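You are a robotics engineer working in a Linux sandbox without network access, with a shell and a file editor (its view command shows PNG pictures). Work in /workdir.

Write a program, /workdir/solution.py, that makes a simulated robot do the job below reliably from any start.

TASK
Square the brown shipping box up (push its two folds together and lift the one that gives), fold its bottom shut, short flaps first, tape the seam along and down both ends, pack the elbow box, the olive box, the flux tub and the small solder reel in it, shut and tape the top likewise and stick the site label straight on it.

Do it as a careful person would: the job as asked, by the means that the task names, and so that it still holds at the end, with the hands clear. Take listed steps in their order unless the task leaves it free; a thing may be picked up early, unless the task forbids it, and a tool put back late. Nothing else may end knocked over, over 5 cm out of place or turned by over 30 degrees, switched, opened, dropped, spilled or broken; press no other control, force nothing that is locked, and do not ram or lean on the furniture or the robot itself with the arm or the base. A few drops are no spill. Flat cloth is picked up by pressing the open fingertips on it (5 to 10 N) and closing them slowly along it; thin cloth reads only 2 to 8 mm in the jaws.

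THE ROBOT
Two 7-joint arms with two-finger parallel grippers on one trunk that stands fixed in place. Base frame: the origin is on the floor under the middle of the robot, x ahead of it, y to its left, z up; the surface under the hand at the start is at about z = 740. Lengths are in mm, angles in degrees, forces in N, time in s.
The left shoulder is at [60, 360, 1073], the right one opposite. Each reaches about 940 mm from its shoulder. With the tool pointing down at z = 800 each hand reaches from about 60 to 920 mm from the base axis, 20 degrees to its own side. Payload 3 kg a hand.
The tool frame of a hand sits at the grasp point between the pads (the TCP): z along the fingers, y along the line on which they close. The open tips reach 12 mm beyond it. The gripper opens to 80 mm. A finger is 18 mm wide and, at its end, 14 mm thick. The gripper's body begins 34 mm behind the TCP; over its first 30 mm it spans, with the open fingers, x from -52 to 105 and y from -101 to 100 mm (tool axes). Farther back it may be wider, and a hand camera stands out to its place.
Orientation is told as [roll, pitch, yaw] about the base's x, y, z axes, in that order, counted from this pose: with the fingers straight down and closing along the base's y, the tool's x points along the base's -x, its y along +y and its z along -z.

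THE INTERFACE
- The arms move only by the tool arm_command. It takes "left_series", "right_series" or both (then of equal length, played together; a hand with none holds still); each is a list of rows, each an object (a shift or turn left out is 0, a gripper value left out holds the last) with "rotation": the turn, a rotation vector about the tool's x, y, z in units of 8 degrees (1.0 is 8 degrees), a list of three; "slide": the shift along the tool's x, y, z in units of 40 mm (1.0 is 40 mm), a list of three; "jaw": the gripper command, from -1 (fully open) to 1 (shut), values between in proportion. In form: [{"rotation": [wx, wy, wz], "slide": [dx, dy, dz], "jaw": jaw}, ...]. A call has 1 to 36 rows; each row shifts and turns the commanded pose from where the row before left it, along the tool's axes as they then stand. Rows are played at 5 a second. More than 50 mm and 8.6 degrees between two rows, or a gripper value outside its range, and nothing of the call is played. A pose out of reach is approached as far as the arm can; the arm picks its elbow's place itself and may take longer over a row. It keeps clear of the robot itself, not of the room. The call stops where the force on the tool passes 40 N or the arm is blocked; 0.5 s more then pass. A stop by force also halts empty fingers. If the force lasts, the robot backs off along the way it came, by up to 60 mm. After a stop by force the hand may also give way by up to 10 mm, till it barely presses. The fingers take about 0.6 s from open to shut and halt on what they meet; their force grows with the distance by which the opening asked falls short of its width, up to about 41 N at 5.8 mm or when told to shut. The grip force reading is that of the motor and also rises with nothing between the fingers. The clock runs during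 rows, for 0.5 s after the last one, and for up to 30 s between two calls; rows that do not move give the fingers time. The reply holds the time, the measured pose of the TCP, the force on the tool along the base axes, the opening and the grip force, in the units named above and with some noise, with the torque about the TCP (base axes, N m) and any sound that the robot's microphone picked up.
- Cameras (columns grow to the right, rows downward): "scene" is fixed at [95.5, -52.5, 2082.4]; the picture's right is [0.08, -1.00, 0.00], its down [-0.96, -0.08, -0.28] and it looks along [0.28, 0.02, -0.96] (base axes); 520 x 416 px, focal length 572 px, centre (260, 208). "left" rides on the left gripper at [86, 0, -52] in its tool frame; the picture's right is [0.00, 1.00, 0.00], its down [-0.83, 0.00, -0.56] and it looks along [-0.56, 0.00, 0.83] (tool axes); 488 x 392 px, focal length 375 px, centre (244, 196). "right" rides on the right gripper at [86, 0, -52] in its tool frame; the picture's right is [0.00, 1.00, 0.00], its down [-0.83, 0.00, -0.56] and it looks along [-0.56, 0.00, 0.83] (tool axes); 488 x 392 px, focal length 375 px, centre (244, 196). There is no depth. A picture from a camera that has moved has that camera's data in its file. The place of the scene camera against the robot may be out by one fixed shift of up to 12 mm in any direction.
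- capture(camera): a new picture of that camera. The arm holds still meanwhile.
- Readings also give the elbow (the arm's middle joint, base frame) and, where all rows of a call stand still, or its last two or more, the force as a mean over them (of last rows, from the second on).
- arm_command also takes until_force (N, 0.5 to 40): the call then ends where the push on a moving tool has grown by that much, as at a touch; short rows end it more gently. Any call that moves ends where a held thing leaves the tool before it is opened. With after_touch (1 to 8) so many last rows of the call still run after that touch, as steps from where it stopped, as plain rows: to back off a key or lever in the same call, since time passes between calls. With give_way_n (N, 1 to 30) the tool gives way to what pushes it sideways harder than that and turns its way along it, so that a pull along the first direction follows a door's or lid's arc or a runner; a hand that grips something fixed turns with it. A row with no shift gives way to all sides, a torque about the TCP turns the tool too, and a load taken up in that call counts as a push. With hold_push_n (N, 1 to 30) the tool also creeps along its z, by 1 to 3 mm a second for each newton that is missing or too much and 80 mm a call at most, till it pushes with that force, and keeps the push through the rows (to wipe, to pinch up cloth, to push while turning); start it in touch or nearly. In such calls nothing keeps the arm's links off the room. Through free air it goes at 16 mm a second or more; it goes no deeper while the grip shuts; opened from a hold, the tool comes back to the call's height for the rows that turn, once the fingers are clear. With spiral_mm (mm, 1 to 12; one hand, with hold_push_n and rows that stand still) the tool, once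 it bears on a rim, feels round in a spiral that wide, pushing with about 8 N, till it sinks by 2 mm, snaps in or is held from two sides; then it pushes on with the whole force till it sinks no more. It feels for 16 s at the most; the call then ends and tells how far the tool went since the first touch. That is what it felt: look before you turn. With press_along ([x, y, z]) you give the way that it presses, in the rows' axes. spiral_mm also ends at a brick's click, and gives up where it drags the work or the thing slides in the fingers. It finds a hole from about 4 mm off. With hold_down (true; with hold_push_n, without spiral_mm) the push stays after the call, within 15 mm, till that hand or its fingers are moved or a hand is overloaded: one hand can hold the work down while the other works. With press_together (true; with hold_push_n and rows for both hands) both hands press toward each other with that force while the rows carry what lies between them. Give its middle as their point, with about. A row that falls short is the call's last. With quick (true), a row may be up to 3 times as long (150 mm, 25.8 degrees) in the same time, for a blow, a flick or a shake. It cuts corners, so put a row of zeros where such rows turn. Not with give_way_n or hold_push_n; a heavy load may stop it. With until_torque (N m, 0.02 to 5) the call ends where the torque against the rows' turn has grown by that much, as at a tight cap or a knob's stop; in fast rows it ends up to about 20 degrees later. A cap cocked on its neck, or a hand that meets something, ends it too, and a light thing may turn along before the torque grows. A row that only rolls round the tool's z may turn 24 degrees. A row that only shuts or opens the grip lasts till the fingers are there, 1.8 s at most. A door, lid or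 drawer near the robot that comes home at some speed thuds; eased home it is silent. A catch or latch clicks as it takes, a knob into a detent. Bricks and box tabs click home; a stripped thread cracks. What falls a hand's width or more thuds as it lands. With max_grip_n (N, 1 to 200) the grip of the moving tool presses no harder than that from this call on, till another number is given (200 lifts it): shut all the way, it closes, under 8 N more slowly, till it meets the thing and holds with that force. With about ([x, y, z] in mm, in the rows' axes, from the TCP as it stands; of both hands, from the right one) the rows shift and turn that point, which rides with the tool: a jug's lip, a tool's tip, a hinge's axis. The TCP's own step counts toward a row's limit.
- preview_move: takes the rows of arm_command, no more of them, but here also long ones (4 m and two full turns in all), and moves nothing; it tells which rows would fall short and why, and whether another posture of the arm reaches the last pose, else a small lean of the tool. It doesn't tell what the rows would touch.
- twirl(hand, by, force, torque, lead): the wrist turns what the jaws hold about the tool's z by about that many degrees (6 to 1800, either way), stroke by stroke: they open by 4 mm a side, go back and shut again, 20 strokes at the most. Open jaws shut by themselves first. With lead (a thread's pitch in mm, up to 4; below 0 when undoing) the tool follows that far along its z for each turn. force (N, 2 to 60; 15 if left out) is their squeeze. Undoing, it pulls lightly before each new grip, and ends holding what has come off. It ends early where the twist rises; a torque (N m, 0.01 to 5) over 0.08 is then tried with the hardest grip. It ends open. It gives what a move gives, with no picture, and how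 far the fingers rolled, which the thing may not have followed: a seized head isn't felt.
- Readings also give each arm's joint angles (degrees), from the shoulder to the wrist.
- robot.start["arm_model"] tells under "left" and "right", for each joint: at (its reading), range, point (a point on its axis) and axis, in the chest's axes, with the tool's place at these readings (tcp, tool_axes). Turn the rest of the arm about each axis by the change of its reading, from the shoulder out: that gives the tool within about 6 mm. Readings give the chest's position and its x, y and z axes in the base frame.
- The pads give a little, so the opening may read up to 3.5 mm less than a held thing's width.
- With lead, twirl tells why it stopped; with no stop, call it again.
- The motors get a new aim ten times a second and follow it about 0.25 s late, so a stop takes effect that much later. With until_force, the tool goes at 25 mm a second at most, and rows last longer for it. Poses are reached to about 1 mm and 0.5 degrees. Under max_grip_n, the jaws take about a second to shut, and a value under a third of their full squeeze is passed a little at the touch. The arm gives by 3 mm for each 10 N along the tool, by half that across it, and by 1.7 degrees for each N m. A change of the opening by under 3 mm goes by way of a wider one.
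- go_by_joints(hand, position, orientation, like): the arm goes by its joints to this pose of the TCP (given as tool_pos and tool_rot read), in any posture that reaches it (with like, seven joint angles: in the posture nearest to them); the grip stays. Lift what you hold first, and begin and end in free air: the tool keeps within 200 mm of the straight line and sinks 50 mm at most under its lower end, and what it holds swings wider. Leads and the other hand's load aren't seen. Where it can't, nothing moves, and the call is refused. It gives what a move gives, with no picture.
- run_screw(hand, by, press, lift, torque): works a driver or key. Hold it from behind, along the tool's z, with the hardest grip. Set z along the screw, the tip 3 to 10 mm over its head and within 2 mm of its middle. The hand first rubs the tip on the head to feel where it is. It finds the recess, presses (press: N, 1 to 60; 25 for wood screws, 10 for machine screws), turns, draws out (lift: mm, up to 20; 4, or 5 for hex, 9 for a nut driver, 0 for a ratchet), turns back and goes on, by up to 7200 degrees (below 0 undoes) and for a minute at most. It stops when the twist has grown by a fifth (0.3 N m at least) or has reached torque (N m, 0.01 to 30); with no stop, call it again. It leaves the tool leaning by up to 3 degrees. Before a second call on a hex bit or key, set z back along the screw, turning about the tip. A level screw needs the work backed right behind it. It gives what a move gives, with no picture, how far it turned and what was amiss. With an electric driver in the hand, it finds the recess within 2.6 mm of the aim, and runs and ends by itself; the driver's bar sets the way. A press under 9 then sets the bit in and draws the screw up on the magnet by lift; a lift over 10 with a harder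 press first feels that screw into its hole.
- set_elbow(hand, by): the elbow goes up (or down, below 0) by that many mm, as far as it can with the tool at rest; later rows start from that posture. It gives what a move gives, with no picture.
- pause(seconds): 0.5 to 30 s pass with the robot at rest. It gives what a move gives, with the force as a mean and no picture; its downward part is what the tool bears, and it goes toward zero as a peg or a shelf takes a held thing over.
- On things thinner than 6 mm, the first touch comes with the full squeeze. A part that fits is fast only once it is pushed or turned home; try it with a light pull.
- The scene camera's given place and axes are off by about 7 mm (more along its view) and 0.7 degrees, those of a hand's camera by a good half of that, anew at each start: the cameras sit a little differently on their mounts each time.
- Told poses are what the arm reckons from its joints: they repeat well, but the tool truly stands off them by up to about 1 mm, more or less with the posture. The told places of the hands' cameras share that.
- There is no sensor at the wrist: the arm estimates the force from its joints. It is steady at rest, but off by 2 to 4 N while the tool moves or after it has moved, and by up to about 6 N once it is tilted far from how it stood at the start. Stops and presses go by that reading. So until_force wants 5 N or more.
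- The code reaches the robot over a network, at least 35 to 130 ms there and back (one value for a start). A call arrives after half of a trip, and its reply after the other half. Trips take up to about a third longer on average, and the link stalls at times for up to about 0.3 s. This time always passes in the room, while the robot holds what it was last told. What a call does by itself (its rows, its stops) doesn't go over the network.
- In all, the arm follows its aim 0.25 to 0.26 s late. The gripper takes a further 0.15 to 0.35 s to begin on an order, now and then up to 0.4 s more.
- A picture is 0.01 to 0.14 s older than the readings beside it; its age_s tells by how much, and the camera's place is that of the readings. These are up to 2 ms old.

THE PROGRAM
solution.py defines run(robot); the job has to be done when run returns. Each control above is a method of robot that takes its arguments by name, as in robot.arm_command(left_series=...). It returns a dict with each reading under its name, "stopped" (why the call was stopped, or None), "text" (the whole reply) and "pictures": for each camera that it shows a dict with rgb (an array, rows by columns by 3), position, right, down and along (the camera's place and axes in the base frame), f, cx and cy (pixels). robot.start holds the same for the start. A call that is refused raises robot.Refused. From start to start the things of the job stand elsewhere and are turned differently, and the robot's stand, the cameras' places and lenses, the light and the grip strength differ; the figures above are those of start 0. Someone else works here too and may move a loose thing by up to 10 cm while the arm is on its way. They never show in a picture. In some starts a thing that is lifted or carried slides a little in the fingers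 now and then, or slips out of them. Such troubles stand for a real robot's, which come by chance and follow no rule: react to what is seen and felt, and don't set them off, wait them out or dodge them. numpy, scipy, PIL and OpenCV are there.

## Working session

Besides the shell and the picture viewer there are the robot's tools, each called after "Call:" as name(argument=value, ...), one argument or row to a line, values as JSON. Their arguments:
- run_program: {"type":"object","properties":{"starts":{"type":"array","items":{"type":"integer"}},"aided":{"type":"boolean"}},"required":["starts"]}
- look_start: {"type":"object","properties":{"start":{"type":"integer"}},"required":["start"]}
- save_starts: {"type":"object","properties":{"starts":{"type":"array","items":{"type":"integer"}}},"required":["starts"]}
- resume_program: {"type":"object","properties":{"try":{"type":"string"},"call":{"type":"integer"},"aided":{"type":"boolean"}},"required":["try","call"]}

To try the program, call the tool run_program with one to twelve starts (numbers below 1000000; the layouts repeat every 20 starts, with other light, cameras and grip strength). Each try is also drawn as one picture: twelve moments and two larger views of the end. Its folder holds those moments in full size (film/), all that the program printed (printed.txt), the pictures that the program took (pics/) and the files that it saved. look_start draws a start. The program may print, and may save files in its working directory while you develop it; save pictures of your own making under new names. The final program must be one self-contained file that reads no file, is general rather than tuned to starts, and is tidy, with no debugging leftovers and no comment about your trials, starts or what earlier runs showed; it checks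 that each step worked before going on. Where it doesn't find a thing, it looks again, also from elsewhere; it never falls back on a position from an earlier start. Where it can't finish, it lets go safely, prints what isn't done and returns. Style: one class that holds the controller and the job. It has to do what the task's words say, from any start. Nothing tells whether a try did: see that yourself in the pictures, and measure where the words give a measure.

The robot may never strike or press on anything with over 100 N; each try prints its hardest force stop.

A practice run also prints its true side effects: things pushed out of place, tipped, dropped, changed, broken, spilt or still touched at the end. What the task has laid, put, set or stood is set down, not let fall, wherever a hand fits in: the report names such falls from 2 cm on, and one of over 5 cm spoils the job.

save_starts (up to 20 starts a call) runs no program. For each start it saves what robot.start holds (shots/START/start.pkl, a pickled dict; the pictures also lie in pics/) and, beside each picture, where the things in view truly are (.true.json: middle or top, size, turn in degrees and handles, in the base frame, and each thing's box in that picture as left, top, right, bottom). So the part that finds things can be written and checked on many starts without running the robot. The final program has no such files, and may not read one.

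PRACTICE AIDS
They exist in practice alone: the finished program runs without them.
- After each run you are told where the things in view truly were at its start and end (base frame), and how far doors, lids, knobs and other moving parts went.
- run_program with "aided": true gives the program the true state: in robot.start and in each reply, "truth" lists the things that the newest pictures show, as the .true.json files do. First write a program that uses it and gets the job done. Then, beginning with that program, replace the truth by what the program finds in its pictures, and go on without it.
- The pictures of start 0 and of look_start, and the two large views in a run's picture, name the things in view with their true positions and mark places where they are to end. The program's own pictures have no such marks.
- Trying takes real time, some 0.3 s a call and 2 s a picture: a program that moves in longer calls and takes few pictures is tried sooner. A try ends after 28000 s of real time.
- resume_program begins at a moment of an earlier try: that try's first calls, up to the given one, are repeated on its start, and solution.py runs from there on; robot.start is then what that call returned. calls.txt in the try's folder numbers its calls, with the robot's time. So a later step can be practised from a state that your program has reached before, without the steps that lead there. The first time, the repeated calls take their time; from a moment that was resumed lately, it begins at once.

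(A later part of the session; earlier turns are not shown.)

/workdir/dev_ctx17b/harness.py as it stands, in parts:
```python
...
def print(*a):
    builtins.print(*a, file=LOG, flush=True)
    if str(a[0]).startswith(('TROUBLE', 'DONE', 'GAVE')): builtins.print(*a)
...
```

Call:
run_program(
  starts=[235,236,237,238,239,240,242,243,245,246,261,264],
)

```text
start 235: the program ran to its end; ended at 974 s after 390 calls; force stops 0; side effects: none; picture: runs/158_start235/film.png
truly, at the start (base frame, mm): brown shipping box middle [462.0, -203.0, 742.0], turned -104.0 degrees; elbow box middle [422.0, 160.0, 764.0], turned -82.0 degrees; brown shipping box inside top [418.0, -193.0, 828.0], turned -104.0 degrees; olive box middle [345.0, 52.0, 760.0], turned -82.0 degrees; flux tub middle [435.0, 61.0, 764.0], turned -82.0 degrees; small solder reel middle [332.0, 153.0, 759.0], turned -82.0 degrees; site label middle [615.0, 90.0, 815.0], turned -119.0 degrees; brown shipping box left top flap middle [557.0, -191.0, 749.0], turned to 0.0 degrees (shut 90.0, open 0.0); brown shipping box front top flap middle [553.0, -226.0, 742.0], turned to 0.0 degrees (shut 90.0, open 0.0); label feeder middle [638.0, 78.0, 777.0], turned -119.0 degrees; shipping box leaflet middle [813.0, -293.0, 873.0], turned -84.0 degrees; brown shipping box back top flap middle [511.0, -391.0, 752.0], turned to 0.0 degrees (shut 90.0, open 0.0); brown shipping box left wall middle [470.0, -169.0, 749.0], turned to 2.0 degrees (shut 90.0, open 0.0); brown shipping box back wall middle [420.0, -368.0, 752.0], turned to 178.0 degrees (shut 90.0, open 0.0); brown shipping box right top flap middle [499.0, -424.0, 745.0], turned to -0.0 degrees (shut 90.0, open 0.0);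 order tray middle [383.0, 109.0, 746.0], turned -82.0 degrees
truly, at the end (base frame, mm): brown shipping box middle [575.0, -174.0, 792.0], turned -90.0 degrees; site label middle [448.0, -172.0, 845.0], turned 179.0 degrees; red tape gun middle [456.0, -591.0, 769.0], turned -2.0 degrees; brown shipping box right top flap middle [489.0, -251.0, 839.0], turned to 90.0 degrees (shut 90.0, open 0.0); brown shipping box right wall middle [488.0, -294.0, 792.0], turned to 91.4 degrees (shut 90.0, open 0.0)
truly, parts that move: brown shipping box left top flap turns from 90 (shut) to 0 (open) degrees: 0 at the start, 0 to 150.2 on the way, 91 at the end; brown shipping box front top flap turns from 90 (shut) to 0 (open) degrees: 0 at the start, -43.1 to 90.3 on the way, 90.1 at the end; brown shipping box back top flap turns from 90 (shut) to 0 (open) degrees: 0 at the start, -42 to 90.3 on the way, 90.3 at the end; brown shipping box left wall turns from 90 (shut) to 0 (open) degrees: 2 at the start, 2 to 130.8 on the way, 91.4 at the end; brown shipping box back wall turns from 90 (shut) to 0 (open) degrees: 178 at the start, 49.2 to 178 on the way, 88.6 at the end; brown shipping box right top flap turns from 90 (shut) to 0 (open) degrees: -0 at the start, -0 to 145.3 on the way, 90 at the end; brown shipping box right wall turns from 90 (shut) to 0 (open) degrees: 2 at the start, 2 to 130.8 on the way, 91.4 at the end; brown shipping box right bottom flap turns from 90 (shut) to 0 (open) degrees: -0 at the start, -0 to 147.8 on the way, 89.7 at the end
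The box is packed, taped and labelled.

start 236: the program ran to its end; ended at 928 s after 374 calls; force stops 0; side effects: none; picture: runs/158_start236/film.png
truly, at the start (base frame, mm): elbow box middle [466.0, 239.0, 764.0], turned -93.0 degrees; brown shipping box inside top [468.0, -204.0, 828.0], turned -63.0 degrees; olive box middle [371.0, 147.0, 760.0], turned -93.0 degrees; flux tub middle [460.0, 139.0, 764.0], turned -93.0 degrees; small solder reel middle [376.0, 248.0, 759.0], turned -93.0 degrees; site label middle [664.0, 73.0, 815.0], turned -75.0 degrees; brown shipping box front top flap middle [591.0, -141.0, 742.0], turned to 0.0 degrees (shut 90.0, open 0.0); brown shipping box left top flap middle [572.0, -111.0, 749.0], turned to 0.0 degrees (shut 90.0, open 0.0); brown shipping box left wall middle [492.0, -153.0, 749.0], turned to 2.0 degrees (shut 90.0, open 0.0); brown shipping box back top flap middle [669.0, -292.0, 752.0], turned to 0.0 degrees (shut 90.0, open 0.0); brown shipping box back wall middle [586.0, -335.0, 752.0], turned to 178.0 degrees (shut 90.0, open 0.0); order tray middle [418.0, 196.0, 746.0], turned -93.0 degrees; brown shipping box left bottom flap middle [412.0, -194.0, 749.0], turned to 0.0 degrees (shut 90.0, open 0.0); brown shipping box front bottom flap middle [424.0, -227.0, 742.0], turned to 0.0 degrees (shut 90.0, open 0.0); brown shipping box back bottom flap middle [502.0, -378.0, 752.0], turned to 0.0 degrees (shut 90.0, open 0.0); label feeder middle [689.0, 80.0, 777.0], turned -75.0 degrees
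truly, at the end (base frame, mm): brown shipping box middle [584.0, -154.0, 792.0], turned -87.0 degrees; site label middle [454.0, -164.0, 845.0], turned -176.0 degrees; brown shipping box right top flap middle [503.0, -236.0, 839.0], turned to 90.0 degrees (shut 90.0, open 0.0); order tray middle [418.0, 196.0, 746.0], turned -93.0 degrees; red tape gun middle [591.0, -579.0, 769.0], turned -15.0 degrees; brown shipping box right wall middle [505.0, -279.0, 792.0], turned to 91.3 degrees (shut 90.0, open 0.0)
truly, parts that move: brown shipping box front top flap turns from 90 (shut) to 0 (open) degrees: 0 at the start, -43.8 to 90.3 on the way, 90.1 at the end; brown shipping box left top flap turns from 90 (shut) to 0 (open) degrees: 0 at the start, 0 to 146.9 on the way, 90 at the end; brown shipping box left wall turns from 90 (shut) to 0 (open) degrees: 2 at the start, 2 to 130.5 on the way, 91.3 at the end; brown shipping box back top flap turns from 90 (shut) to 0 (open) degrees: 0 at the start, -42.7 to 90.3 on the way, 90.2 at the end; brown shipping box back wall turns from 90 (shut) to 0 (open) degrees: 178 at the start, 49.5 to 178 on the way, 88.7 at the end; brown shipping box left bottom flap turns from 90 (shut) to 0 (open) degrees: 0 at the start, 0 to 148.8 on the way, 89.7 at the end; brown shipping box front bottom flap turns from 90 (shut) to 0 (open) degrees: 0 at the start, 0 to 90.3 on the way, 90 at the end; brown shipping box back bottom flap turns from 90 (shut) to 0 (open) degrees: 0 at the start, 0 to 90.3 on the way, 90 at the end
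The box is packed, taped and labelled.

start 237: the program ran to its end; ended at 981 s after 395 calls; force stops 0; side effects: none; picture: runs/158_start237/film.png
truly, at the start (base frame, mm): elbow box middle [359.0, 72.0, 764.0], turned 91.0 degrees; brown shipping box inside top [400.0, -135.0, 828.0], turned -90.0 degrees; olive box middle [448.0, 170.0, 760.0], turned 91.0 degrees; flux tub middle [358.0, 172.0, 764.0], turned 91.0 degrees; small solder reel middle [449.0, 68.0, 759.0], turned 91.0 degrees; site label middle [589.0, 90.0, 815.0], turned -90.0 degrees; brown shipping box back top flap middle [539.0, -305.0, 752.0], turned to 0.0 degrees (shut 90.0, open 0.0); brown shipping box back wall middle [445.0, -305.0, 752.0], turned to 178.0 degrees (shut 90.0, open 0.0); label feeder middle [615.0, 90.0, 777.0], turned -90.0 degrees; brown shipping box back bottom flap middle [351.0, -305.0, 752.0], turned to 0.0 degrees (shut 90.0, open 0.0); brown shipping box front top flap middle [539.0, -135.0, 742.0], turned to 0.0 degrees (shut 90.0, open 0.0); brown shipping box left top flap middle [535.0, -100.0, 749.0], turned to 0.0 degrees (shut 90.0, open 0.0); brown shipping box left wall middle [445.0, -100.0, 749.0], turned to 2.0 degrees (shut 90.0, open 0.0); brown shipping box front bottom flap middle [351.0, -135.0, 742.0], turned to 0.0 degrees (shut 90.0, open 0.0); red tape gun middle [465.0, -539.0, 769.0], turned 0.0 degrees; brown shipping box left bottom flap middle [355.0, -100.0, 749.0], turned to 0.0 degrees (shut 90.0, open 0.0)
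truly, at the end (base frame, mm): brown shipping box middle [583.0, -157.0, 792.0], turned -87.0 degrees; site label middle [453.0, -164.0, 846.0], turned -177.0 degrees; red tape gun middle [462.0, -538.0, 769.0], turned 1.0 degrees; brown shipping box right top flap middle [502.0, -238.0, 839.0], turned to 90.0 degrees (shut 90.0, open 0.0); brown shipping box right wall middle [503.0, -282.0, 792.0], turned to 91.2 degrees (shut 90.0, open 0.0); order tray middle [404.0, 117.0, 746.0], turned 91.0 degrees
truly, parts that move: brown shipping box back top flap turns from 90 (shut) to 0 (open) degrees: 0 at the start, -42.5 to 90.3 on the way, 90.2 at the end; brown shipping box back wall turns from 90 (shut) to 0 (open) degrees: 178 at the start, 48.8 to 178 on the way, 88.8 at the end; brown shipping box back bottom flap turns from 90 (shut) to 0 (open) degrees: 0 at the start, 0 to 90.3 on the way, 90 at the end; brown shipping box front top flap turns from 90 (shut) to 0 (open) degrees: 0 at the start, -43.3 to 90.3 on the way, 90.1 at the end; brown shipping box left top flap turns from 90 (shut) to 0 (open) degrees: 0 at the start, 0 to 149.4 on the way, 90.5 at the end; brown shipping box left wall turns from 90 (shut) to 0 (open) degrees: 2 at the start, 2 to 131.2 on the way, 91.2 at the end; brown shipping box front bottom flap turns from 90 (shut) to 0 (open) degrees: 0 at the start, 0 to 90.3 on the way, 90 at the end; brown shipping box left bottom flap turns from 90 (shut) to 0 (open) degrees: 0 at the start, 0 to 148.1 on the way, 89.7 at the end
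The box is packed, taped and labelled.

start 238: the program ran to its end; ended at 1093 s after 440 calls; force stops 0; side effects: none; picture: runs/158_start238/film.png
truly, at the start (base frame, mm): elbow box middle [500.0, 263.0, 764.0], turned -157.0 degrees; brown shipping box inside top [475.0, -47.0, 828.0], turned -75.0 degrees; olive box middle [375.0, 308.0, 760.0], turned -157.0 degrees; flux tub middle [407.0, 224.0, 764.0], turned -157.0 degrees; small solder reel middle [470.0, 348.0, 759.0], turned -157.0 degrees; site label middle [671.0, 218.0, 815.0], turned -86.0 degrees; order tray middle [441.0, 287.0, 746.0], turned -157.0 degrees; brown shipping box back top flap middle [652.0, -177.0, 752.0], turned to 0.0 degrees (shut 90.0, open 0.0); brown shipping box back wall middle [561.0, -200.0, 752.0], turned to 178.0 degrees (shut 90.0, open 0.0); brown shipping box front top flap middle [609.0, -12.0, 742.0], turned to 0.0 degrees (shut 90.0, open 0.0); shipping box leaflet middle [883.0, 10.0, 873.0], turned -92.0 degrees; brown shipping box left top flap middle [597.0, 21.0, 749.0], turned to 0.0 degrees (shut 90.0, open 0.0); label feeder middle [697.0, 220.0, 777.0], turned -86.0 degrees; brown shipping box left wall middle [510.0, -2.0, 749.0], turned to 2.0 degrees (shut 90.0, open 0.0); brown shipping box back bottom flap middle [471.0, -224.0, 752.0], turned to 0.0 degrees (shut 90.0, open 0.0); brown shipping box front bottom flap middle [428.0, -59.0, 742.0], turned to 0.0 degrees (shut 90.0, open 0.0)
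truly, at the end (base frame, mm): brown shipping box middle [573.0, -159.0, 792.0], turned -90.0 degrees; site label middle [444.0, -160.0, 845.0], turned -180.0 degrees; brown shipping box right top flap middle [486.0, -238.0, 839.0], turned to 90.0 degrees (shut 90.0, open 0.0); order tray middle [441.0, 287.0, 746.0], turned -157.0 degrees; red tape gun middle [585.0, -466.0, 769.0], turned 5.0 degrees; brown shipping box right wall middle [486.0, -281.0, 792.0], turned to 89.8 degrees (shut 90.0, open 0.0)
truly, parts that move: brown shipping box back top flap turns from 90 (shut) to 0 (open) degrees: 0 at the start, -42.4 to 90.3 on the way, 90.2 at the end; brown shipping box back wall turns from 90 (shut) to 0 (open) degrees: 178 at the start, 49 to 178 on the way, 90.2 at the end; brown shipping box front top flap turns from 90 (shut) to 0 (open) degrees: 0 at the start, -43.6 to 90.3 on the way, 90.1 at the end; brown shipping box left top flap turns from 90 (shut) to 0 (open) degrees: 0 at the start, 0 to 148.9 on the way, 90.2 at the end; brown shipping box left wall turns from 90 (shut) to 0 (open) degrees: 2 at the start, 2 to 131 on the way, 89.8 at the end; brown shipping box back bottom flap turns from 90 (shut) to 0 (open) degrees: 0 at the start, 0 to 90.3 on the way, 90 at the end; brown shipping box front bottom flap turns from 90 (shut) to 0 (open) degrees: 0 at the start, 0 to 90.3 on the way, 90 at the end; brown shipping box right bottom flap turns from 90 (shut) to 0 (open) degrees: -0 at the start, -0 to 149.6 on the way, 89.7 at the end
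Trouble: the tape does not stick
The box is packed, taped and labelled.

start 239: the program ran to its end; ended at 1120 s after 469 calls; force stops 0; side effects: none; picture: runs/158_start239/film.png
truly, at the start (base frame, mm): elbow box middle [485.0, 100.0, 764.0], turned -179.0 degrees; brown shipping box inside top [481.0, -181.0, 828.0], turned -114.0 degrees; olive box middle [386.0, 188.0, 760.0], turned -179.0 degrees; flux tub middle [385.0, 98.0, 764.0], turned -179.0 degrees; small solder reel middle [488.0, 190.0, 759.0], turned -179.0 degrees; site label middle [635.0, 61.0, 815.0], turned -110.0 degrees; label feeder middle [659.0, 52.0, 777.0], turned -110.0 degrees; order tray middle [439.0, 144.0, 746.0], turned -179.0 degrees; brown shipping box front top flap middle [608.0, -238.0, 742.0], turned to 0.0 degrees (shut 90.0, open 0.0); brown shipping box back top flap middle [539.0, -393.0, 752.0], turned to 0.0 degrees (shut 90.0, open 0.0); brown shipping box left top flap middle [618.0, -204.0, 749.0], turned to 0.0 degrees (shut 90.0, open 0.0); brown shipping box back wall middle [453.0, -355.0, 752.0], turned to 178.0 degrees (shut 90.0, open 0.0); brown shipping box left wall middle [536.0, -167.0, 749.0], turned to 2.0 degrees (shut 90.0, open 0.0); brown shipping box front bottom flap middle [436.0, -161.0, 742.0], turned to 0.0 degrees (shut 90.0, open 0.0); brown shipping box left bottom flap middle [454.0, -131.0, 749.0], turned to 0.0 degrees (shut 90.0, open 0.0); brown shipping box back bottom flap middle [367.0, -317.0, 752.0], turned to 0.0 degrees (shut 90.0, open 0.0)
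truly, at the end (base frame, mm): brown shipping box middle [593.0, -165.0, 792.0], turned -90.0 degrees; site label middle [465.0, -161.0, 845.0], turned 180.0 degrees; red tape gun middle [548.0, -529.0, 769.0], turned -10.0 degrees; brown shipping box right top flap middle [506.0, -242.0, 839.0], turned to 90.0 degrees (shut 90.0, open 0.0); brown shipping box right wall middle [505.0, -285.0, 792.0], turned to 90.7 degrees (shut 90.0, open 0.0); order tray middle [439.0, 144.0, 746.0], turned -179.0 degrees
truly, parts that move: brown shipping box front top flap turns from 90 (shut) to 0 (open) degrees: 0 at the start, -44 to 90.3 on the way, 90.1 at the end; brown shipping box back top flap turns from 90 (shut) to 0 (open) degrees: 0 at the start, -42.1 to 90.4 on the way, 90.2 at the end; brown shipping box left top flap turns from 90 (shut) to 0 (open) degrees: 0 at the start, 0 to 151.3 on the way, 91.7 at the end; brown shipping box back wall turns from 90 (shut) to 0 (open) degrees: 178 at the start, 49.3 to 178 on the way, 89.3 at the end; brown shipping box left wall turns from 90 (shut) to 0 (open) degrees: 2 at the start, 2 to 130.7 on the way, 90.7 at the end; brown shipping box front bottom flap turns from 90 (shut) to 0 (open) degrees: 0 at the start, 0 to 90.3 on the way, 90 at the end; brown shipping box left bottom flap turns from 90 (shut) to 0 (open) degrees: 0 at the start, 0 to 145.4 on the way, 89.7 at the end; brown shipping box back bottom flap turns from 90 (shut) to 0 (open) degrees: 0 at the start, 0 to 90.3 on the way, 90 at the end
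Trouble: what was held slipped out of the fingers
The box is packed, taped and labelled.

start 240: the program ran to its end; ended at 958 s after 376 calls; force stops 0; side effects: none; picture: runs/158_start240/film.png
truly, at the start (base frame, mm): brown shipping box middle [427.0, -140.0, 742.0], turned -73.0 degrees; elbow box middle [354.0, 299.0, 764.0], turned 6.0 degrees; brown shipping box inside top [384.0, -153.0, 828.0], turned -73.0 degrees; olive box middle [461.0, 220.0, 760.0], turned 6.0 degrees; small solder reel middle [359.0, 209.0, 759.0], turned 6.0 degrees; site label middle [590.0, 61.0, 815.0], turned -108.0 degrees; brown shipping box back top flap middle [567.0, -275.0, 752.0], turned to 0.0 degrees (shut 90.0, open 0.0); brown shipping box front top flap middle [517.0, -112.0, 742.0], turned to 0.0 degrees (shut 90.0, open 0.0); brown shipping box left top flap middle [503.0, -80.0, 749.0], turned to 0.0 degrees (shut 90.0, open 0.0); brown shipping box back wall middle [477.0, -302.0, 752.0], turned to 178.0 degrees (shut 90.0, open 0.0); brown shipping box left wall middle [417.0, -106.0, 749.0], turned to 2.0 degrees (shut 90.0, open 0.0); order tray middle [404.0, 259.0, 746.0], turned 6.0 degrees; shipping box leaflet middle [854.0, -196.0, 873.0], turned -93.0 degrees; label feeder middle [615.0, 53.0, 777.0], turned -108.0 degrees; brown shipping box back bottom flap middle [387.0, -330.0, 752.0], turned to 0.0 degrees (shut 90.0, open 0.0); brown shipping box front bottom flap middle [337.0, -167.0, 742.0], turned to 0.0 degrees (shut 90.0, open 0.0)
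truly, at the end (base frame, mm): brown shipping box middle [576.0, -184.0, 792.0], turned -90.0 degrees; site label middle [449.0, -181.0, 845.0], turned 180.0 degrees; brown shipping box right top flap middle [490.0, -260.0, 839.0], turned to 90.0 degrees (shut 90.0, open 0.0); red tape gun middle [527.0, -552.0, 769.0], turned -9.0 degrees; brown shipping box right wall middle [489.0, -304.0, 792.0], turned to 91.2 degrees (shut 90.0, open 0.0); order tray middle [404.0, 259.0, 746.0], turned 6.0 degrees; brown shipping box back top flap middle [446.0, -180.0, 843.0], turned to 90.3 degrees (shut 90.0, open 0.0); brown shipping box front top flap middle [533.0, -184.0, 843.0], turned to 90.1 degrees (shut 90.0, open 0.0)
truly, parts that move: brown shipping box back top flap turns from 90 (shut) to 0 (open) degrees: 0 at the start, -42.6 to 90.3 on the way, 90.3 at the end; brown shipping box front top flap turns from 90 (shut) to 0 (open) degrees: 0 at the start, -43.6 to 90.3 on the way, 90.1 at the end; brown shipping box left top flap turns from 90 (shut) to 0 (open) degrees: 0 at the start, 0 to 149.1 on the way, 90.4 at the end; brown shipping box back wall turns from 90 (shut) to 0 (open) degrees: 178 at the start, 49.3 to 178 on the way, 88.8 at the end; brown shipping box left wall turns from 90 (shut) to 0 (open) degrees: 2 at the start, 2 to 130.7 on the way, 91.2 at the end; brown shipping box back bottom flap turns from 90 (shut) to 0 (open) degrees: 0 at the start, 0 to 90.3 on the way, 90 at the end; brown shipping box front bottom flap turns from 90 (shut) to 0 (open) degrees: 0 at the start, 0 to 90.3 on the way, 90 at the end; brown shipping box right bottom flap turns from 90 (shut) to 0 (open) degrees: -0 at the start, -0 to 149.1 on the way, 89.7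 at the end
The box is packed, taped and labelled.

start 242: the program ran to its end; ended at 977 s after 377 calls; force stops 0; side effects: none; picture: runs/158_start242/film.png
truly, at the start (base frame, mm): elbow box middle [415.0, 194.0, 764.0], turned 76.0 degrees; brown shipping box inside top [458.0, -36.0, 828.0], turned -98.0 degrees; olive box middle [525.0, 267.0, 760.0], turned 76.0 degrees; flux tub middle [438.0, 291.0, 764.0], turned 76.0 degrees; small solder reel middle [501.0, 167.0, 759.0], turned 76.0 degrees; site label middle [675.0, 143.0, 815.0], turned -80.0 degrees; brown shipping box back wall middle [479.0, -211.0, 752.0], turned to 178.0 degrees (shut 90.0, open 0.0); brown shipping box back top flap middle [572.0, -224.0, 752.0], turned to 0.0 degrees (shut 90.0, open 0.0); brown shipping box left wall middle [507.0, -8.0, 749.0], turned to 2.0 degrees (shut 90.0, open 0.0); brown shipping box front top flap middle [595.0, -56.0, 742.0], turned to 0.0 degrees (shut 90.0, open 0.0); brown shipping box back bottom flap middle [386.0, -198.0, 752.0], turned to 0.0 degrees (shut 90.0, open 0.0); brown shipping box left top flap middle [597.0, -20.0, 749.0], turned to 0.0 degrees (shut 90.0, open 0.0); brown shipping box front bottom flap middle [410.0, -30.0, 742.0], turned to 0.0 degrees (shut 90.0, open 0.0); brown shipping box left bottom flap middle [418.0, 5.0, 749.0], turned to 0.0 degrees (shut 90.0, open 0.0); order tray middle [469.0, 227.0, 746.0], turned 76.0 degrees; black van tray middle [665.0, 655.0, 755.0], turned -90.0 degrees
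truly, at the end (base frame, mm): brown shipping box middle [573.0, -159.0, 792.0], turned -90.0 degrees; site label middle [444.0, -159.0, 845.0], turned 178.0 degrees; red tape gun middle [514.0, -477.0, 769.0], turned -2.0 degrees; brown shipping box right top flap middle [487.0, -236.0, 839.0], turned to 90.0 degrees (shut 90.0, open 0.0); order tray middle [469.0, 227.0, 746.0], turned 76.0 degrees; brown shipping box right wall middle [485.0, -279.0, 792.0], turned to 91.0 degrees (shut 90.0, open 0.0)
truly, parts that move: brown shipping box back wall turns from 90 (shut) to 0 (open) degrees: 178 at the start, 49.4 to 178 on the way, 89 at the end; brown shipping box back top flap turns from 90 (shut) to 0 (open) degrees: 0 at the start, -41.6 to 90.3 on the way, 90.2 at the end; brown shipping box left wall turns from 90 (shut) to 0 (open) degrees: 2 at the start, 2 to 130.6 on the way, 91 at the end; brown shipping box front top flap turns from 90 (shut) to 0 (open) degrees: 0 at the start, -42.5 to 90.3 on the way, 90.1 at the end; brown shipping box back bottom flap turns from 90 (shut) to 0 (open) degrees: 0 at the start, 0 to 90.3 on the way, 90 at the end; brown shipping box left top flap turns from 90 (shut) to 0 (open) degrees: 0 at the start, 0 to 149.3 on the way, 90.6 at the end; brown shipping box front bottom flap turns from 90 (shut) to 0 (open) degrees: 0 at the start, 0 to 90.3 on the way, 90 at the end; brown shipping box left bottom flap turns from 90 (shut) to 0 (open) degrees: 0 at the start, 0 to 150 on the way, 89.7 at the end
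The box is packed, taped and labelled.

start 243: the program ran to its end; ended at 1099 s after 447 calls; force stops 0; side effects: none; picture: runs/158_start243/film.png
truly, at the start (base frame, mm): elbow box middle [404.0, 86.0, 764.0], turned 96.0 degrees; brown shipping box inside top [401.0, -185.0, 828.0], turned -74.0 degrees; olive box middle [484.0, 192.0, 760.0], turned 96.0 degrees; flux tub middle [394.0, 186.0, 764.0], turned 96.0 degrees; small solder reel middle [494.0, 91.0, 759.0], turned 96.0 degrees; site label middle [663.0, 139.0, 815.0], turned -66.0 degrees; brown shipping box left wall middle [435.0, -139.0, 749.0], turned to 2.0 degrees (shut 90.0, open 0.0); brown shipping box back wall middle [490.0, -337.0, 752.0], turned to 178.0 degrees (shut 90.0, open 0.0); label feeder middle [686.0, 149.0, 777.0], turned -66.0 degrees; brown shipping box front top flap middle [535.0, -148.0, 742.0], turned to 0.0 degrees (shut 90.0, open 0.0); brown shipping box front bottom flap middle [354.0, -198.0, 742.0], turned to 0.0 degrees (shut 90.0, open 0.0); brown shipping box left top flap middle [521.0, -115.0, 749.0], turned to 0.0 degrees (shut 90.0, open 0.0); brown shipping box left bottom flap middle [348.0, -163.0, 749.0], turned to 0.0 degrees (shut 90.0, open 0.0); brown shipping box back top flap middle [580.0, -311.0, 752.0], turned to 0.0 degrees (shut 90.0, open 0.0); brown shipping box back bottom flap middle [399.0, -362.0, 752.0], turned to 0.0 degrees (shut 90.0, open 0.0); order tray middle [444.0, 136.0, 746.0], turned 96.0 degrees
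truly, at the end (base frame, mm): brown shipping box middle [577.0, -159.0, 792.0], turned -90.0 degrees; site label middle [450.0, -157.0, 845.0], turned 179.0 degrees; red tape gun middle [543.0, -572.0, 769.0], turned -19.0 degrees; brown shipping box right top flap middle [491.0, -235.0, 839.0], turned to 90.0 degrees (shut 90.0, open 0.0); brown shipping box right wall middle [490.0, -278.0, 792.0], turned to 91.2 degrees (shut 90.0, open 0.0); order tray middle [444.0, 136.0, 746.0], turned 96.0 degrees
truly, parts that move: brown shipping box left wall turns from 90 (shut) to 0 (open) degrees: 2 at the start, 2 to 130.8 on the way, 91.2 at the end; brown shipping box back wall turns from 90 (shut) to 0 (open) degrees: 178 at the start, 49.2 to 178 on the way, 88.8 at the end; brown shipping box front top flap turns from 90 (shut) to 0 (open) degrees: 0 at the start, -42.8 to 90.3 on the way, 90.1 at the end; brown shipping box front bottom flap turns from 90 (shut) to 0 (open) degrees: 0 at the start, 0 to 90.3 on the way, 90 at the end; brown shipping box left top flap turns from 90 (shut) to 0 (open) degrees: 0 at the start, 0 to 148.1 on the way, 90 at the end; brown shipping box left bottom flap turns from 90 (shut) to 0 (open) degrees: 0 at the start, 0 to 147.9 on the way, 89.7 at the end; brown shipping box back top flap turns from 90 (shut) to 0 (open) degrees: 0 at the start, -42.8 to 90.3 on the way, 90.2 at the end; brown shipping box back bottom flap turns from 90 (shut) to 0 (open) degrees: 0 at the start, 0 to 90.3 on the way, 90 at the end
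Trouble: what was held slipped out of the fingers
The box is packed, taped and labelled.

start 245: the program ran to its end; ended at 1021 s after 402 calls; force stops 0; side effects: none; picture: runs/158_start245/film.png
truly, at the start (base frame, mm): elbow box middle [335.0, 120.0, 764.0], turned 68.0 degrees; brown shipping box inside top [389.0, -219.0, 828.0], turned -83.0 degrees; olive box middle [455.0, 177.0, 760.0], turned 68.0 degrees; flux tub middle [373.0, 213.0, 764.0], turned 68.0 degrees; small solder reel middle [417.0, 82.0, 759.0], turned 68.0 degrees; site label middle [597.0, 27.0, 815.0], turned -69.0 degrees; brown shipping box back wall middle [453.0, -383.0, 752.0], turned to 178.0 degrees (shut 90.0, open 0.0); brown shipping box back top flap middle [546.0, -372.0, 752.0], turned to 0.0 degrees (shut 90.0, open 0.0); label feeder middle [621.0, 36.0, 777.0], turned -69.0 degrees; brown shipping box front top flap middle [526.0, -203.0, 742.0], turned to 0.0 degrees (shut 90.0, open 0.0); brown shipping box back bottom flap middle [360.0, -394.0, 752.0], turned to 0.0 degrees (shut 90.0, open 0.0); brown shipping box left wall middle [429.0, -179.0, 749.0], turned to 2.0 degrees (shut 90.0, open 0.0); brown shipping box left top flap middle [518.0, -168.0, 749.0], turned to 0.0 degrees (shut 90.0, open 0.0); brown shipping box front bottom flap middle [340.0, -225.0, 742.0], turned to 0.0 degrees (shut 90.0, open 0.0); brown shipping box left bottom flap middle [339.0, -190.0, 749.0], turned to 0.0 degrees (shut 90.0, open 0.0); order tray middle [394.0, 145.0, 746.0], turned 68.0 degrees
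truly, at the end (base frame, mm): brown shipping box middle [582.0, -211.0, 792.0], turned -90.0 degrees; site label middle [448.0, -203.0, 845.0], turned 179.0 degrees; brown shipping box right top flap middle [496.0, -287.0, 839.0], turned to 89.9 degrees (shut 90.0, open 0.0); brown shipping box right wall middle [495.0, -330.0, 792.0], turned to 91.6 degrees (shut 90.0, open 0.0); red tape gun middle [455.0, -639.0, 769.0], turned 5.0 degrees; brown shipping box back top flap middle [452.0, -206.0, 843.0], turned to 90.2 degrees (shut 90.0, open 0.0); brown shipping box front top flap middle [539.0, -211.0, 843.0], turned to 90.2 degrees (shut 90.0, open 0.0); order tray middle [394.0, 145.0, 746.0], turned 68.0 degrees
truly, parts that move: brown shipping box back wall turns from 90 (shut) to 0 (open) degrees: 178 at the start, 49.2 to 178 on the way, 88.4 at the end; brown shipping box back top flap turns from 90 (shut) to 0 (open) degrees: 0 at the start, -42.6 to 90.3 on the way, 90.2 at the end; brown shipping box front top flap turns from 90 (shut) to 0 (open) degrees: 0 at the start, -43.2 to 90.3 on the way, 90.2 at the end; brown shipping box back bottom flap turns from 90 (shut) to 0 (open) degrees: 0 at the start, 0 to 90.3 on the way, 90 at the end; brown shipping box left wall turns from 90 (shut) to 0 (open) degrees: 2 at the start, 2 to 130.8 on the way, 91.6 at the end; brown shipping box left top flap turns from 90 (shut) to 0 (open) degrees: 0 at the start, 0 to 147.7 on the way, 89.9 at the end; brown shipping box front bottom flap turns from 90 (shut) to 0 (open) degrees: 0 at the start, 0 to 90.3 on the way, 90 at the end; brown shipping box left bottom flap turns from 90 (shut) to 0 (open) degrees: 0 at the start, 0 to 147.1 on the way, 89.7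 at the end
Trouble: what was held slipped out of the fingers
The box is packed, taped and labelled.

start 246: the program ran to its end; ended at 987 s after 395 calls; force stops 0; side effects: none; picture: runs/158_start246/film.png
truly, at the start (base frame, mm): elbow box middle [452.0, 174.0, 764.0], turned -82.0 degrees; brown shipping box inside top [454.0, -149.0, 828.0], turned -87.0 degrees; olive box middle [375.0, 66.0, 760.0], turned -82.0 degrees; flux tub middle [465.0, 75.0, 764.0], turned -82.0 degrees; small solder reel middle [362.0, 168.0, 759.0], turned -82.0 degrees; site label middle [598.0, 82.0, 815.0], turned -104.0 degrees; brown shipping box back top flap middle [603.0, -310.0, 752.0], turned to 0.0 degrees (shut 90.0, open 0.0); brown shipping box back wall middle [509.0, -316.0, 752.0], turned to 178.0 degrees (shut 90.0, open 0.0); label feeder middle [623.0, 76.0, 777.0], turned -104.0 degrees; red tape gun middle [495.0, -530.0, 769.0], turned 11.0 degrees; brown shipping box back bottom flap middle [415.0, -321.0, 752.0], turned to 0.0 degrees (shut 90.0, open 0.0); shipping box leaflet middle [849.0, -226.0, 873.0], turned -100.0 degrees; order tray middle [413.0, 124.0, 746.0], turned -82.0 degrees; brown shipping box front top flap middle [593.0, -141.0, 742.0], turned to 0.0 degrees (shut 90.0, open 0.0); brown shipping box left top flap middle [587.0, -106.0, 749.0], turned to 0.0 degrees (shut 90.0, open 0.0); brown shipping box left wall middle [497.0, -111.0, 749.0], turned to 2.0 degrees (shut 90.0, open 0.0)
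truly, at the end (base frame, mm): brown shipping box middle [577.0, -157.0, 792.0], turned -90.0 degrees; site label middle [448.0, -160.0, 845.0], turned 180.0 degrees; red tape gun middle [492.0, -525.0, 769.0], turned 12.0 degrees; brown shipping box right top flap middle [491.0, -234.0, 839.0], turned to 90.0 degrees (shut 90.0, open 0.0); brown shipping box right wall middle [490.0, -278.0, 792.0], turned to 90.9 degrees (shut 90.0, open 0.0); order tray middle [413.0, 124.0, 746.0], turned -82.0 degrees
truly, parts that move: brown shipping box back top flap turns from 90 (shut) to 0 (open) degrees: 0 at the start, -42.3 to 90.3 on the way, 90.3 at the end; brown shipping box back wall turns from 90 (shut) to 0 (open) degrees: 178 at the start, 48.9 to 178 on the way, 89.1 at the end; brown shipping box back bottom flap turns from 90 (shut) to 0 (open) degrees: 0 at the start, 0 to 90.3 on the way, 90 at the end; brown shipping box front top flap turns from 90 (shut) to 0 (open) degrees: 0 at the start, -44 to 90.3 on the way, 90.1 at the end; brown shipping box left top flap turns from 90 (shut) to 0 (open) degrees: 0 at the start, 0 to 148.8 on the way, 90 at the end; brown shipping box left wall turns from 90 (shut) to 0 (open) degrees: 2 at the start, 2 to 131.1 on the way, 90.9 at the end; brown shipping box right bottom flap turns from 90 (shut) to 0 (open) degrees: -0 at the start, -0 to 150.7 on the way, 89.7 at the end; brown shipping box right wall turns from 90 (shut) to 0 (open) degrees: 2 at the start, 2 to 131.1 on the way, 90.9 at the end
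The box is packed, taped and labelled.

start 261: the program ran to its end; ended at 970 s after 411 calls; force stops 0; side effects: none; picture: runs/158_start261/film.png
truly, at the start (base frame, mm): brown shipping box middle [571.0, -206.0, 742.0], turned -87.0 degrees; elbow box middle [623.0, 253.0, 764.0], turned -83.0 degrees; brown shipping box inside top [527.0, -209.0, 828.0], turned -87.0 degrees; olive box middle [545.0, 146.0, 760.0], turned -83.0 degrees; flux tub middle [635.0, 154.0, 764.0], turned -83.0 degrees; small solder reel middle [533.0, 247.0, 759.0], turned -83.0 degrees; site label middle [762.0, 26.0, 815.0], turned -84.0 degrees; brown shipping box left bottom flap middle [479.0, -176.0, 749.0], turned to 0.0 degrees (shut 90.0, open 0.0); brown shipping box front bottom flap middle [477.0, -212.0, 742.0], turned to 0.0 degrees (shut 90.0, open 0.0); brown shipping box left wall middle [569.0, -171.0, 749.0], turned to 2.0 degrees (shut 90.0, open 0.0); brown shipping box back bottom flap middle [487.0, -381.0, 752.0], turned to 0.0 degrees (shut 90.0, open 0.0); brown shipping box back wall middle [581.0, -376.0, 752.0], turned to 178.0 degrees (shut 90.0, open 0.0); order tray middle [584.0, 203.0, 746.0], turned -83.0 degrees; brown shipping box left top flap middle [659.0, -166.0, 749.0], turned to 0.0 degrees (shut 90.0, open 0.0); brown shipping box front top flap middle [665.0, -201.0, 742.0], turned to 0.0 degrees (shut 90.0, open 0.0); brown shipping box back top flap middle [675.0, -370.0, 752.0], turned to 0.0 degrees (shut 90.0, open 0.0)
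truly, at the end (base frame, mm): brown shipping box middle [620.0, -160.0, 792.0], turned -86.0 degrees; site label middle [493.0, -168.0, 845.0], turned -177.0 degrees; brown shipping box right top flap middle [540.0, -241.0, 839.0], turned to 90.0 degrees (shut 90.0, open 0.0); brown shipping box right wall middle [541.0, -284.0, 792.0], turned to 91.7 degrees (shut 90.0, open 0.0); red tape gun middle [600.0, -623.0, 769.0], turned 23.0 degrees; order tray middle [584.0, 203.0, 746.0], turned -83.0 degrees
truly, parts that move: brown shipping box left bottom flap turns from 90 (shut) to 0 (open) degrees: 0 at the start, 0 to 148.3 on the way, 89.7 at the end; brown shipping box front bottom flap turns from 90 (shut) to 0 (open) degrees: 0 at the start, 0 to 90.3 on the way, 90 at the end; brown shipping box left wall turns from 90 (shut) to 0 (open) degrees: 2 at the start, 2 to 131.2 on the way, 91.7 at the end; brown shipping box back bottom flap turns from 90 (shut) to 0 (open) degrees: 0 at the start, 0 to 90.3 on the way, 90 at the end; brown shipping box back wall turns from 90 (shut) to 0 (open) degrees: 178 at the start, 48.8 to 178 on the way, 88.3 at the end; brown shipping box left top flap turns from 90 (shut) to 0 (open) degrees: 0 at the start, 0 to 144.2 on the way, 90 at the end; brown shipping box front top flap turns from 90 (shut) to 0 (open) degrees: 0 at the start, -43 to 90.3 on the way, 90.1 at the end; brown shipping box back top flap turns from 90 (shut) to 0 (open) degrees: 0 at the start, -41 to 90.3 on the way, 90.2 at the end
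The box is packed, taped and labelled.

start 264: the program ran to its end; ended at 976 s after 401 calls; force stops 0; side effects: none; picture: runs/158_start264/film.png
truly, at the start (base frame, mm): brown shipping box middle [688.0, -158.0, 742.0], turned -66.0 degrees; elbow box middle [593.0, 217.0, 764.0], turned -87.0 degrees; brown shipping box inside top [647.0, -177.0, 828.0], turned -66.0 degrees; olive box middle [508.0, 116.0, 760.0], turned -87.0 degrees; flux tub middle [598.0, 117.0, 764.0], turned -87.0 degrees; small solder reel middle [503.0, 217.0, 759.0], turned -87.0 degrees; site label middle [760.0, 102.0, 815.0], turned -109.0 degrees; order tray middle [550.0, 170.0, 746.0], turned -87.0 degrees; brown shipping box left bottom flap middle [591.0, -163.0, 749.0], turned to 0.0 degrees (shut 90.0, open 0.0); brown shipping box front bottom flap middle [602.0, -197.0, 742.0], turned to 0.0 degrees (shut 90.0, open 0.0); brown shipping box left wall middle [673.0, -126.0, 749.0], turned to 2.0 degrees (shut 90.0, open 0.0); label feeder middle [785.0, 93.0, 777.0], turned -109.0 degrees; brown shipping box back bottom flap middle [672.0, -352.0, 752.0], turned to 0.0 degrees (shut 90.0, open 0.0); brown shipping box left top flap middle [755.0, -89.0, 749.0], turned to 0.0 degrees (shut 90.0, open 0.0); brown shipping box back wall middle [757.0, -313.0, 752.0], turned to 178.0 degrees (shut 90.0, open 0.0); brown shipping box front top flap middle [773.0, -120.0, 742.0], turned to 0.0 degrees (shut 90.0, open 0.0)
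truly, at the end (base frame, mm): brown shipping box middle [609.0, -157.0, 792.0], turned -87.0 degrees; site label middle [482.0, -164.0, 845.0], turned -178.0 degrees; brown shipping box right top flap middle [528.0, -238.0, 839.0], turned to 90.0 degrees (shut 90.0, open 0.0); brown shipping box right wall middle [529.0, -281.0, 792.0], turned to 91.2 degrees (shut 90.0, open 0.0); red tape gun middle [613.0, -607.0, 769.0], turned 25.0 degrees; order tray middle [550.0, 170.0, 746.0], turned -87.0 degrees
truly, parts that move: brown shipping box left bottom flap turns from 90 (shut) to 0 (open) degrees: 0 at the start, 0 to 147.7 on the way, 89.7 at the end; brown shipping box front bottom flap turns from 90 (shut) to 0 (open) degrees: 0 at the start, 0 to 90.4 on the way, 90 at the end; brown shipping box left wall turns from 90 (shut) to 0 (open) degrees: 2 at the start, 2 to 129.9 on the way, 91.2 at the end; brown shipping box back bottom flap turns from 90 (shut) to 0 (open) degrees: 0 at the start, 0 to 90.3 on the way, 90 at the end; brown shipping box left top flap turns from 90 (shut) to 0 (open) degrees: 0 at the start, 0 to 147 on the way, 90 at the end; brown shipping box back wall turns from 90 (shut) to 0 (open) degrees: 178 at the start, 50.1 to 178 on the way, 88.8 at the end; brown shipping box front top flap turns from 90 (shut) to 0 (open) degrees: 0 at the start, -43.8 to 90.3 on the way, 90.1 at the end; brown shipping box right bottom flap turns from 90 (shut) to 0 (open) degrees: -0 at the start, -0 to 150.2 on the way, 89.7 at the end
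The box is packed, taped and labelled.
```

```bash
cd /workdir && md5sum solution.py dev_ctx18a/solution_final.py && wc -l solution.py && ls runs/158 && ls runs/158/* | head -40
```

```text
3a305eeeee00c74f217289f4921f5936  solution.py
3a305eeeee00c74f217289f4921f5936  dev_ctx18a/solution_final.py
1718 solution.pyls: cannot access 'runs/158': No such file or directory
```

```bash
cd /workdir && cat dev/ends.py && cat mont.py && grep -n "open(\|np.load\|imread\|imwrite\|truth\|\.save(" solution.py
```

```text
# lists the pictures of tape_holds (camera looking at an end wall) of a run
import json, glob, sys, numpy as np
for run in sys.argv[1:]:
    out = []
    for f in sorted(glob.glob(run + '/pics/*.json'), key=lambda f: int(f.split('/')[-1].split('_')[0])):
        if 'true' in f or 'scene' in f: continue
        c = json.load(open(f)); a = c.get('along') or c['camera']['along']
        if abs(a[1]) > 0.66 and abs(a[0]) < 0.25 and (a[1] < 0) == ('left' in f): out.append(f[:-4] + 'png')
    print(*out)
import sys
from PIL import Image
# mont.py out cols scale files...
out, cols, sc = sys.argv[1], int(sys.argv[2]), float(sys.argv[3]); fs = sys.argv[4:]
ims = [Image.open(f).convert('RGB') for f in fs]
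w = int(max(i.width for i in ims) * sc); h = int(max(i.height for i in ims) * sc)
W = Image.new('RGB', (w * cols, h * ((len(ims) + cols - 1) // cols)))
import os
for k, i in enumerate(ims):
    i = i.resize((int(i.width * sc), int(i.height * sc)), Image.LANCZOS)
    if os.environ.get('ROT'): i = i.rotate(180)
    W.paste(i, (k % cols * w, k // cols * h))
W.save(out)
```

```bash
cd /workdir && ls -dt runs/* | head -14; ls -d runs/158* ; ls $(ls -dt runs/* | head -1)
```

```text
runs/158_start239
runs/158_start238
runs/158_start243
runs/158_start237
runs/158_start245
runs/158_start264
runs/158_start235
runs/158_start246
runs/158_start240
runs/158_start261
runs/158_start242
runs/158_start236
runs/157_start241
runs/156_start233
runs/158_start235
runs/158_start236
runs/158_start237
runs/158_start238
runs/158_start239
runs/158_start240
runs/158_start242
runs/158_start243
runs/158_start245
runs/158_start246
runs/158_start261
runs/158_start264
calls.txt
film
film.png
pics
printed.txt
solution.py
```

```bash
cd /workdir && for d in runs/158_start*; do echo "== $d"; cat $d/printed.txt | head -20; md5sum $d/solution.py | cut -c1-8; done; ls runs/158_start235/film
```

```text
== runs/158_start235
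The box is packed, taped and labelled.
3a305eee
== runs/158_start236
The box is packed, taped and labelled.
3a305eee
== runs/158_start237
The box is packed, taped and labelled.
3a305eee
== runs/158_start238
Trouble: the tape does not stick
The box is packed, taped and labelled.
3a305eee
== runs/158_start239
Trouble: what was held slipped out of the fingers
The box is packed, taped and labelled.
3a305eee
== runs/158_start240
The box is packed, taped and labelled.
3a305eee
== runs/158_start242
The box is packed, taped and labelled.
3a305eee
== runs/158_start243
Trouble: what was held slipped out of the fingers
The box is packed, taped and labelled.
3a305eee
== runs/158_start245
Trouble: what was held slipped out of the fingers
The box is packed, taped and labelled.
3a305eee
== runs/158_start246
The box is packed, taped and labelled.
3a305eee
== runs/158_start261
The box is packed, taped and labelled.
3a305eee
== runs/158_start264
The box is packed, taped and labelled.
3a305eee
00_0s.png
01_30s.png
02_81s.png
03_121s.png
04_181s.png
05_231s.png
06_320s.png
07_401s.png
08_557s.png
09_698s.png
10_911s.png
11_974s.png
```

```bash
cd /workdir && python3 mont.py /tmp/end158.png 4 0.75 runs/158_start*/film/11_*.png && python3 -c "
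from PIL import Image; print(Image.open('/tmp/end158.png').size)"; fs=""; for d in runs/158_start*; do fs="$fs $(python3 dev/ends.py $d | awk '{print $(NF-1), $NF}')"; done; python3 mont.py /tmp/tape158.png 6 0.6 $fs; for s in 239 243 245; do echo == $s; grep -n -i "left the\|slip\|thud\|leaves" runs/158_start$s/calls.txt | head -5; done; head -5 runs/158_start239/calls.txt
```

```text
(1920, 900)
== 239
== 243
== 245
1 2.7 s arm_command
2 2.8 s capture
3 3.4 s capture
4 6.2 s arm_command
5 6.2 s capture
```

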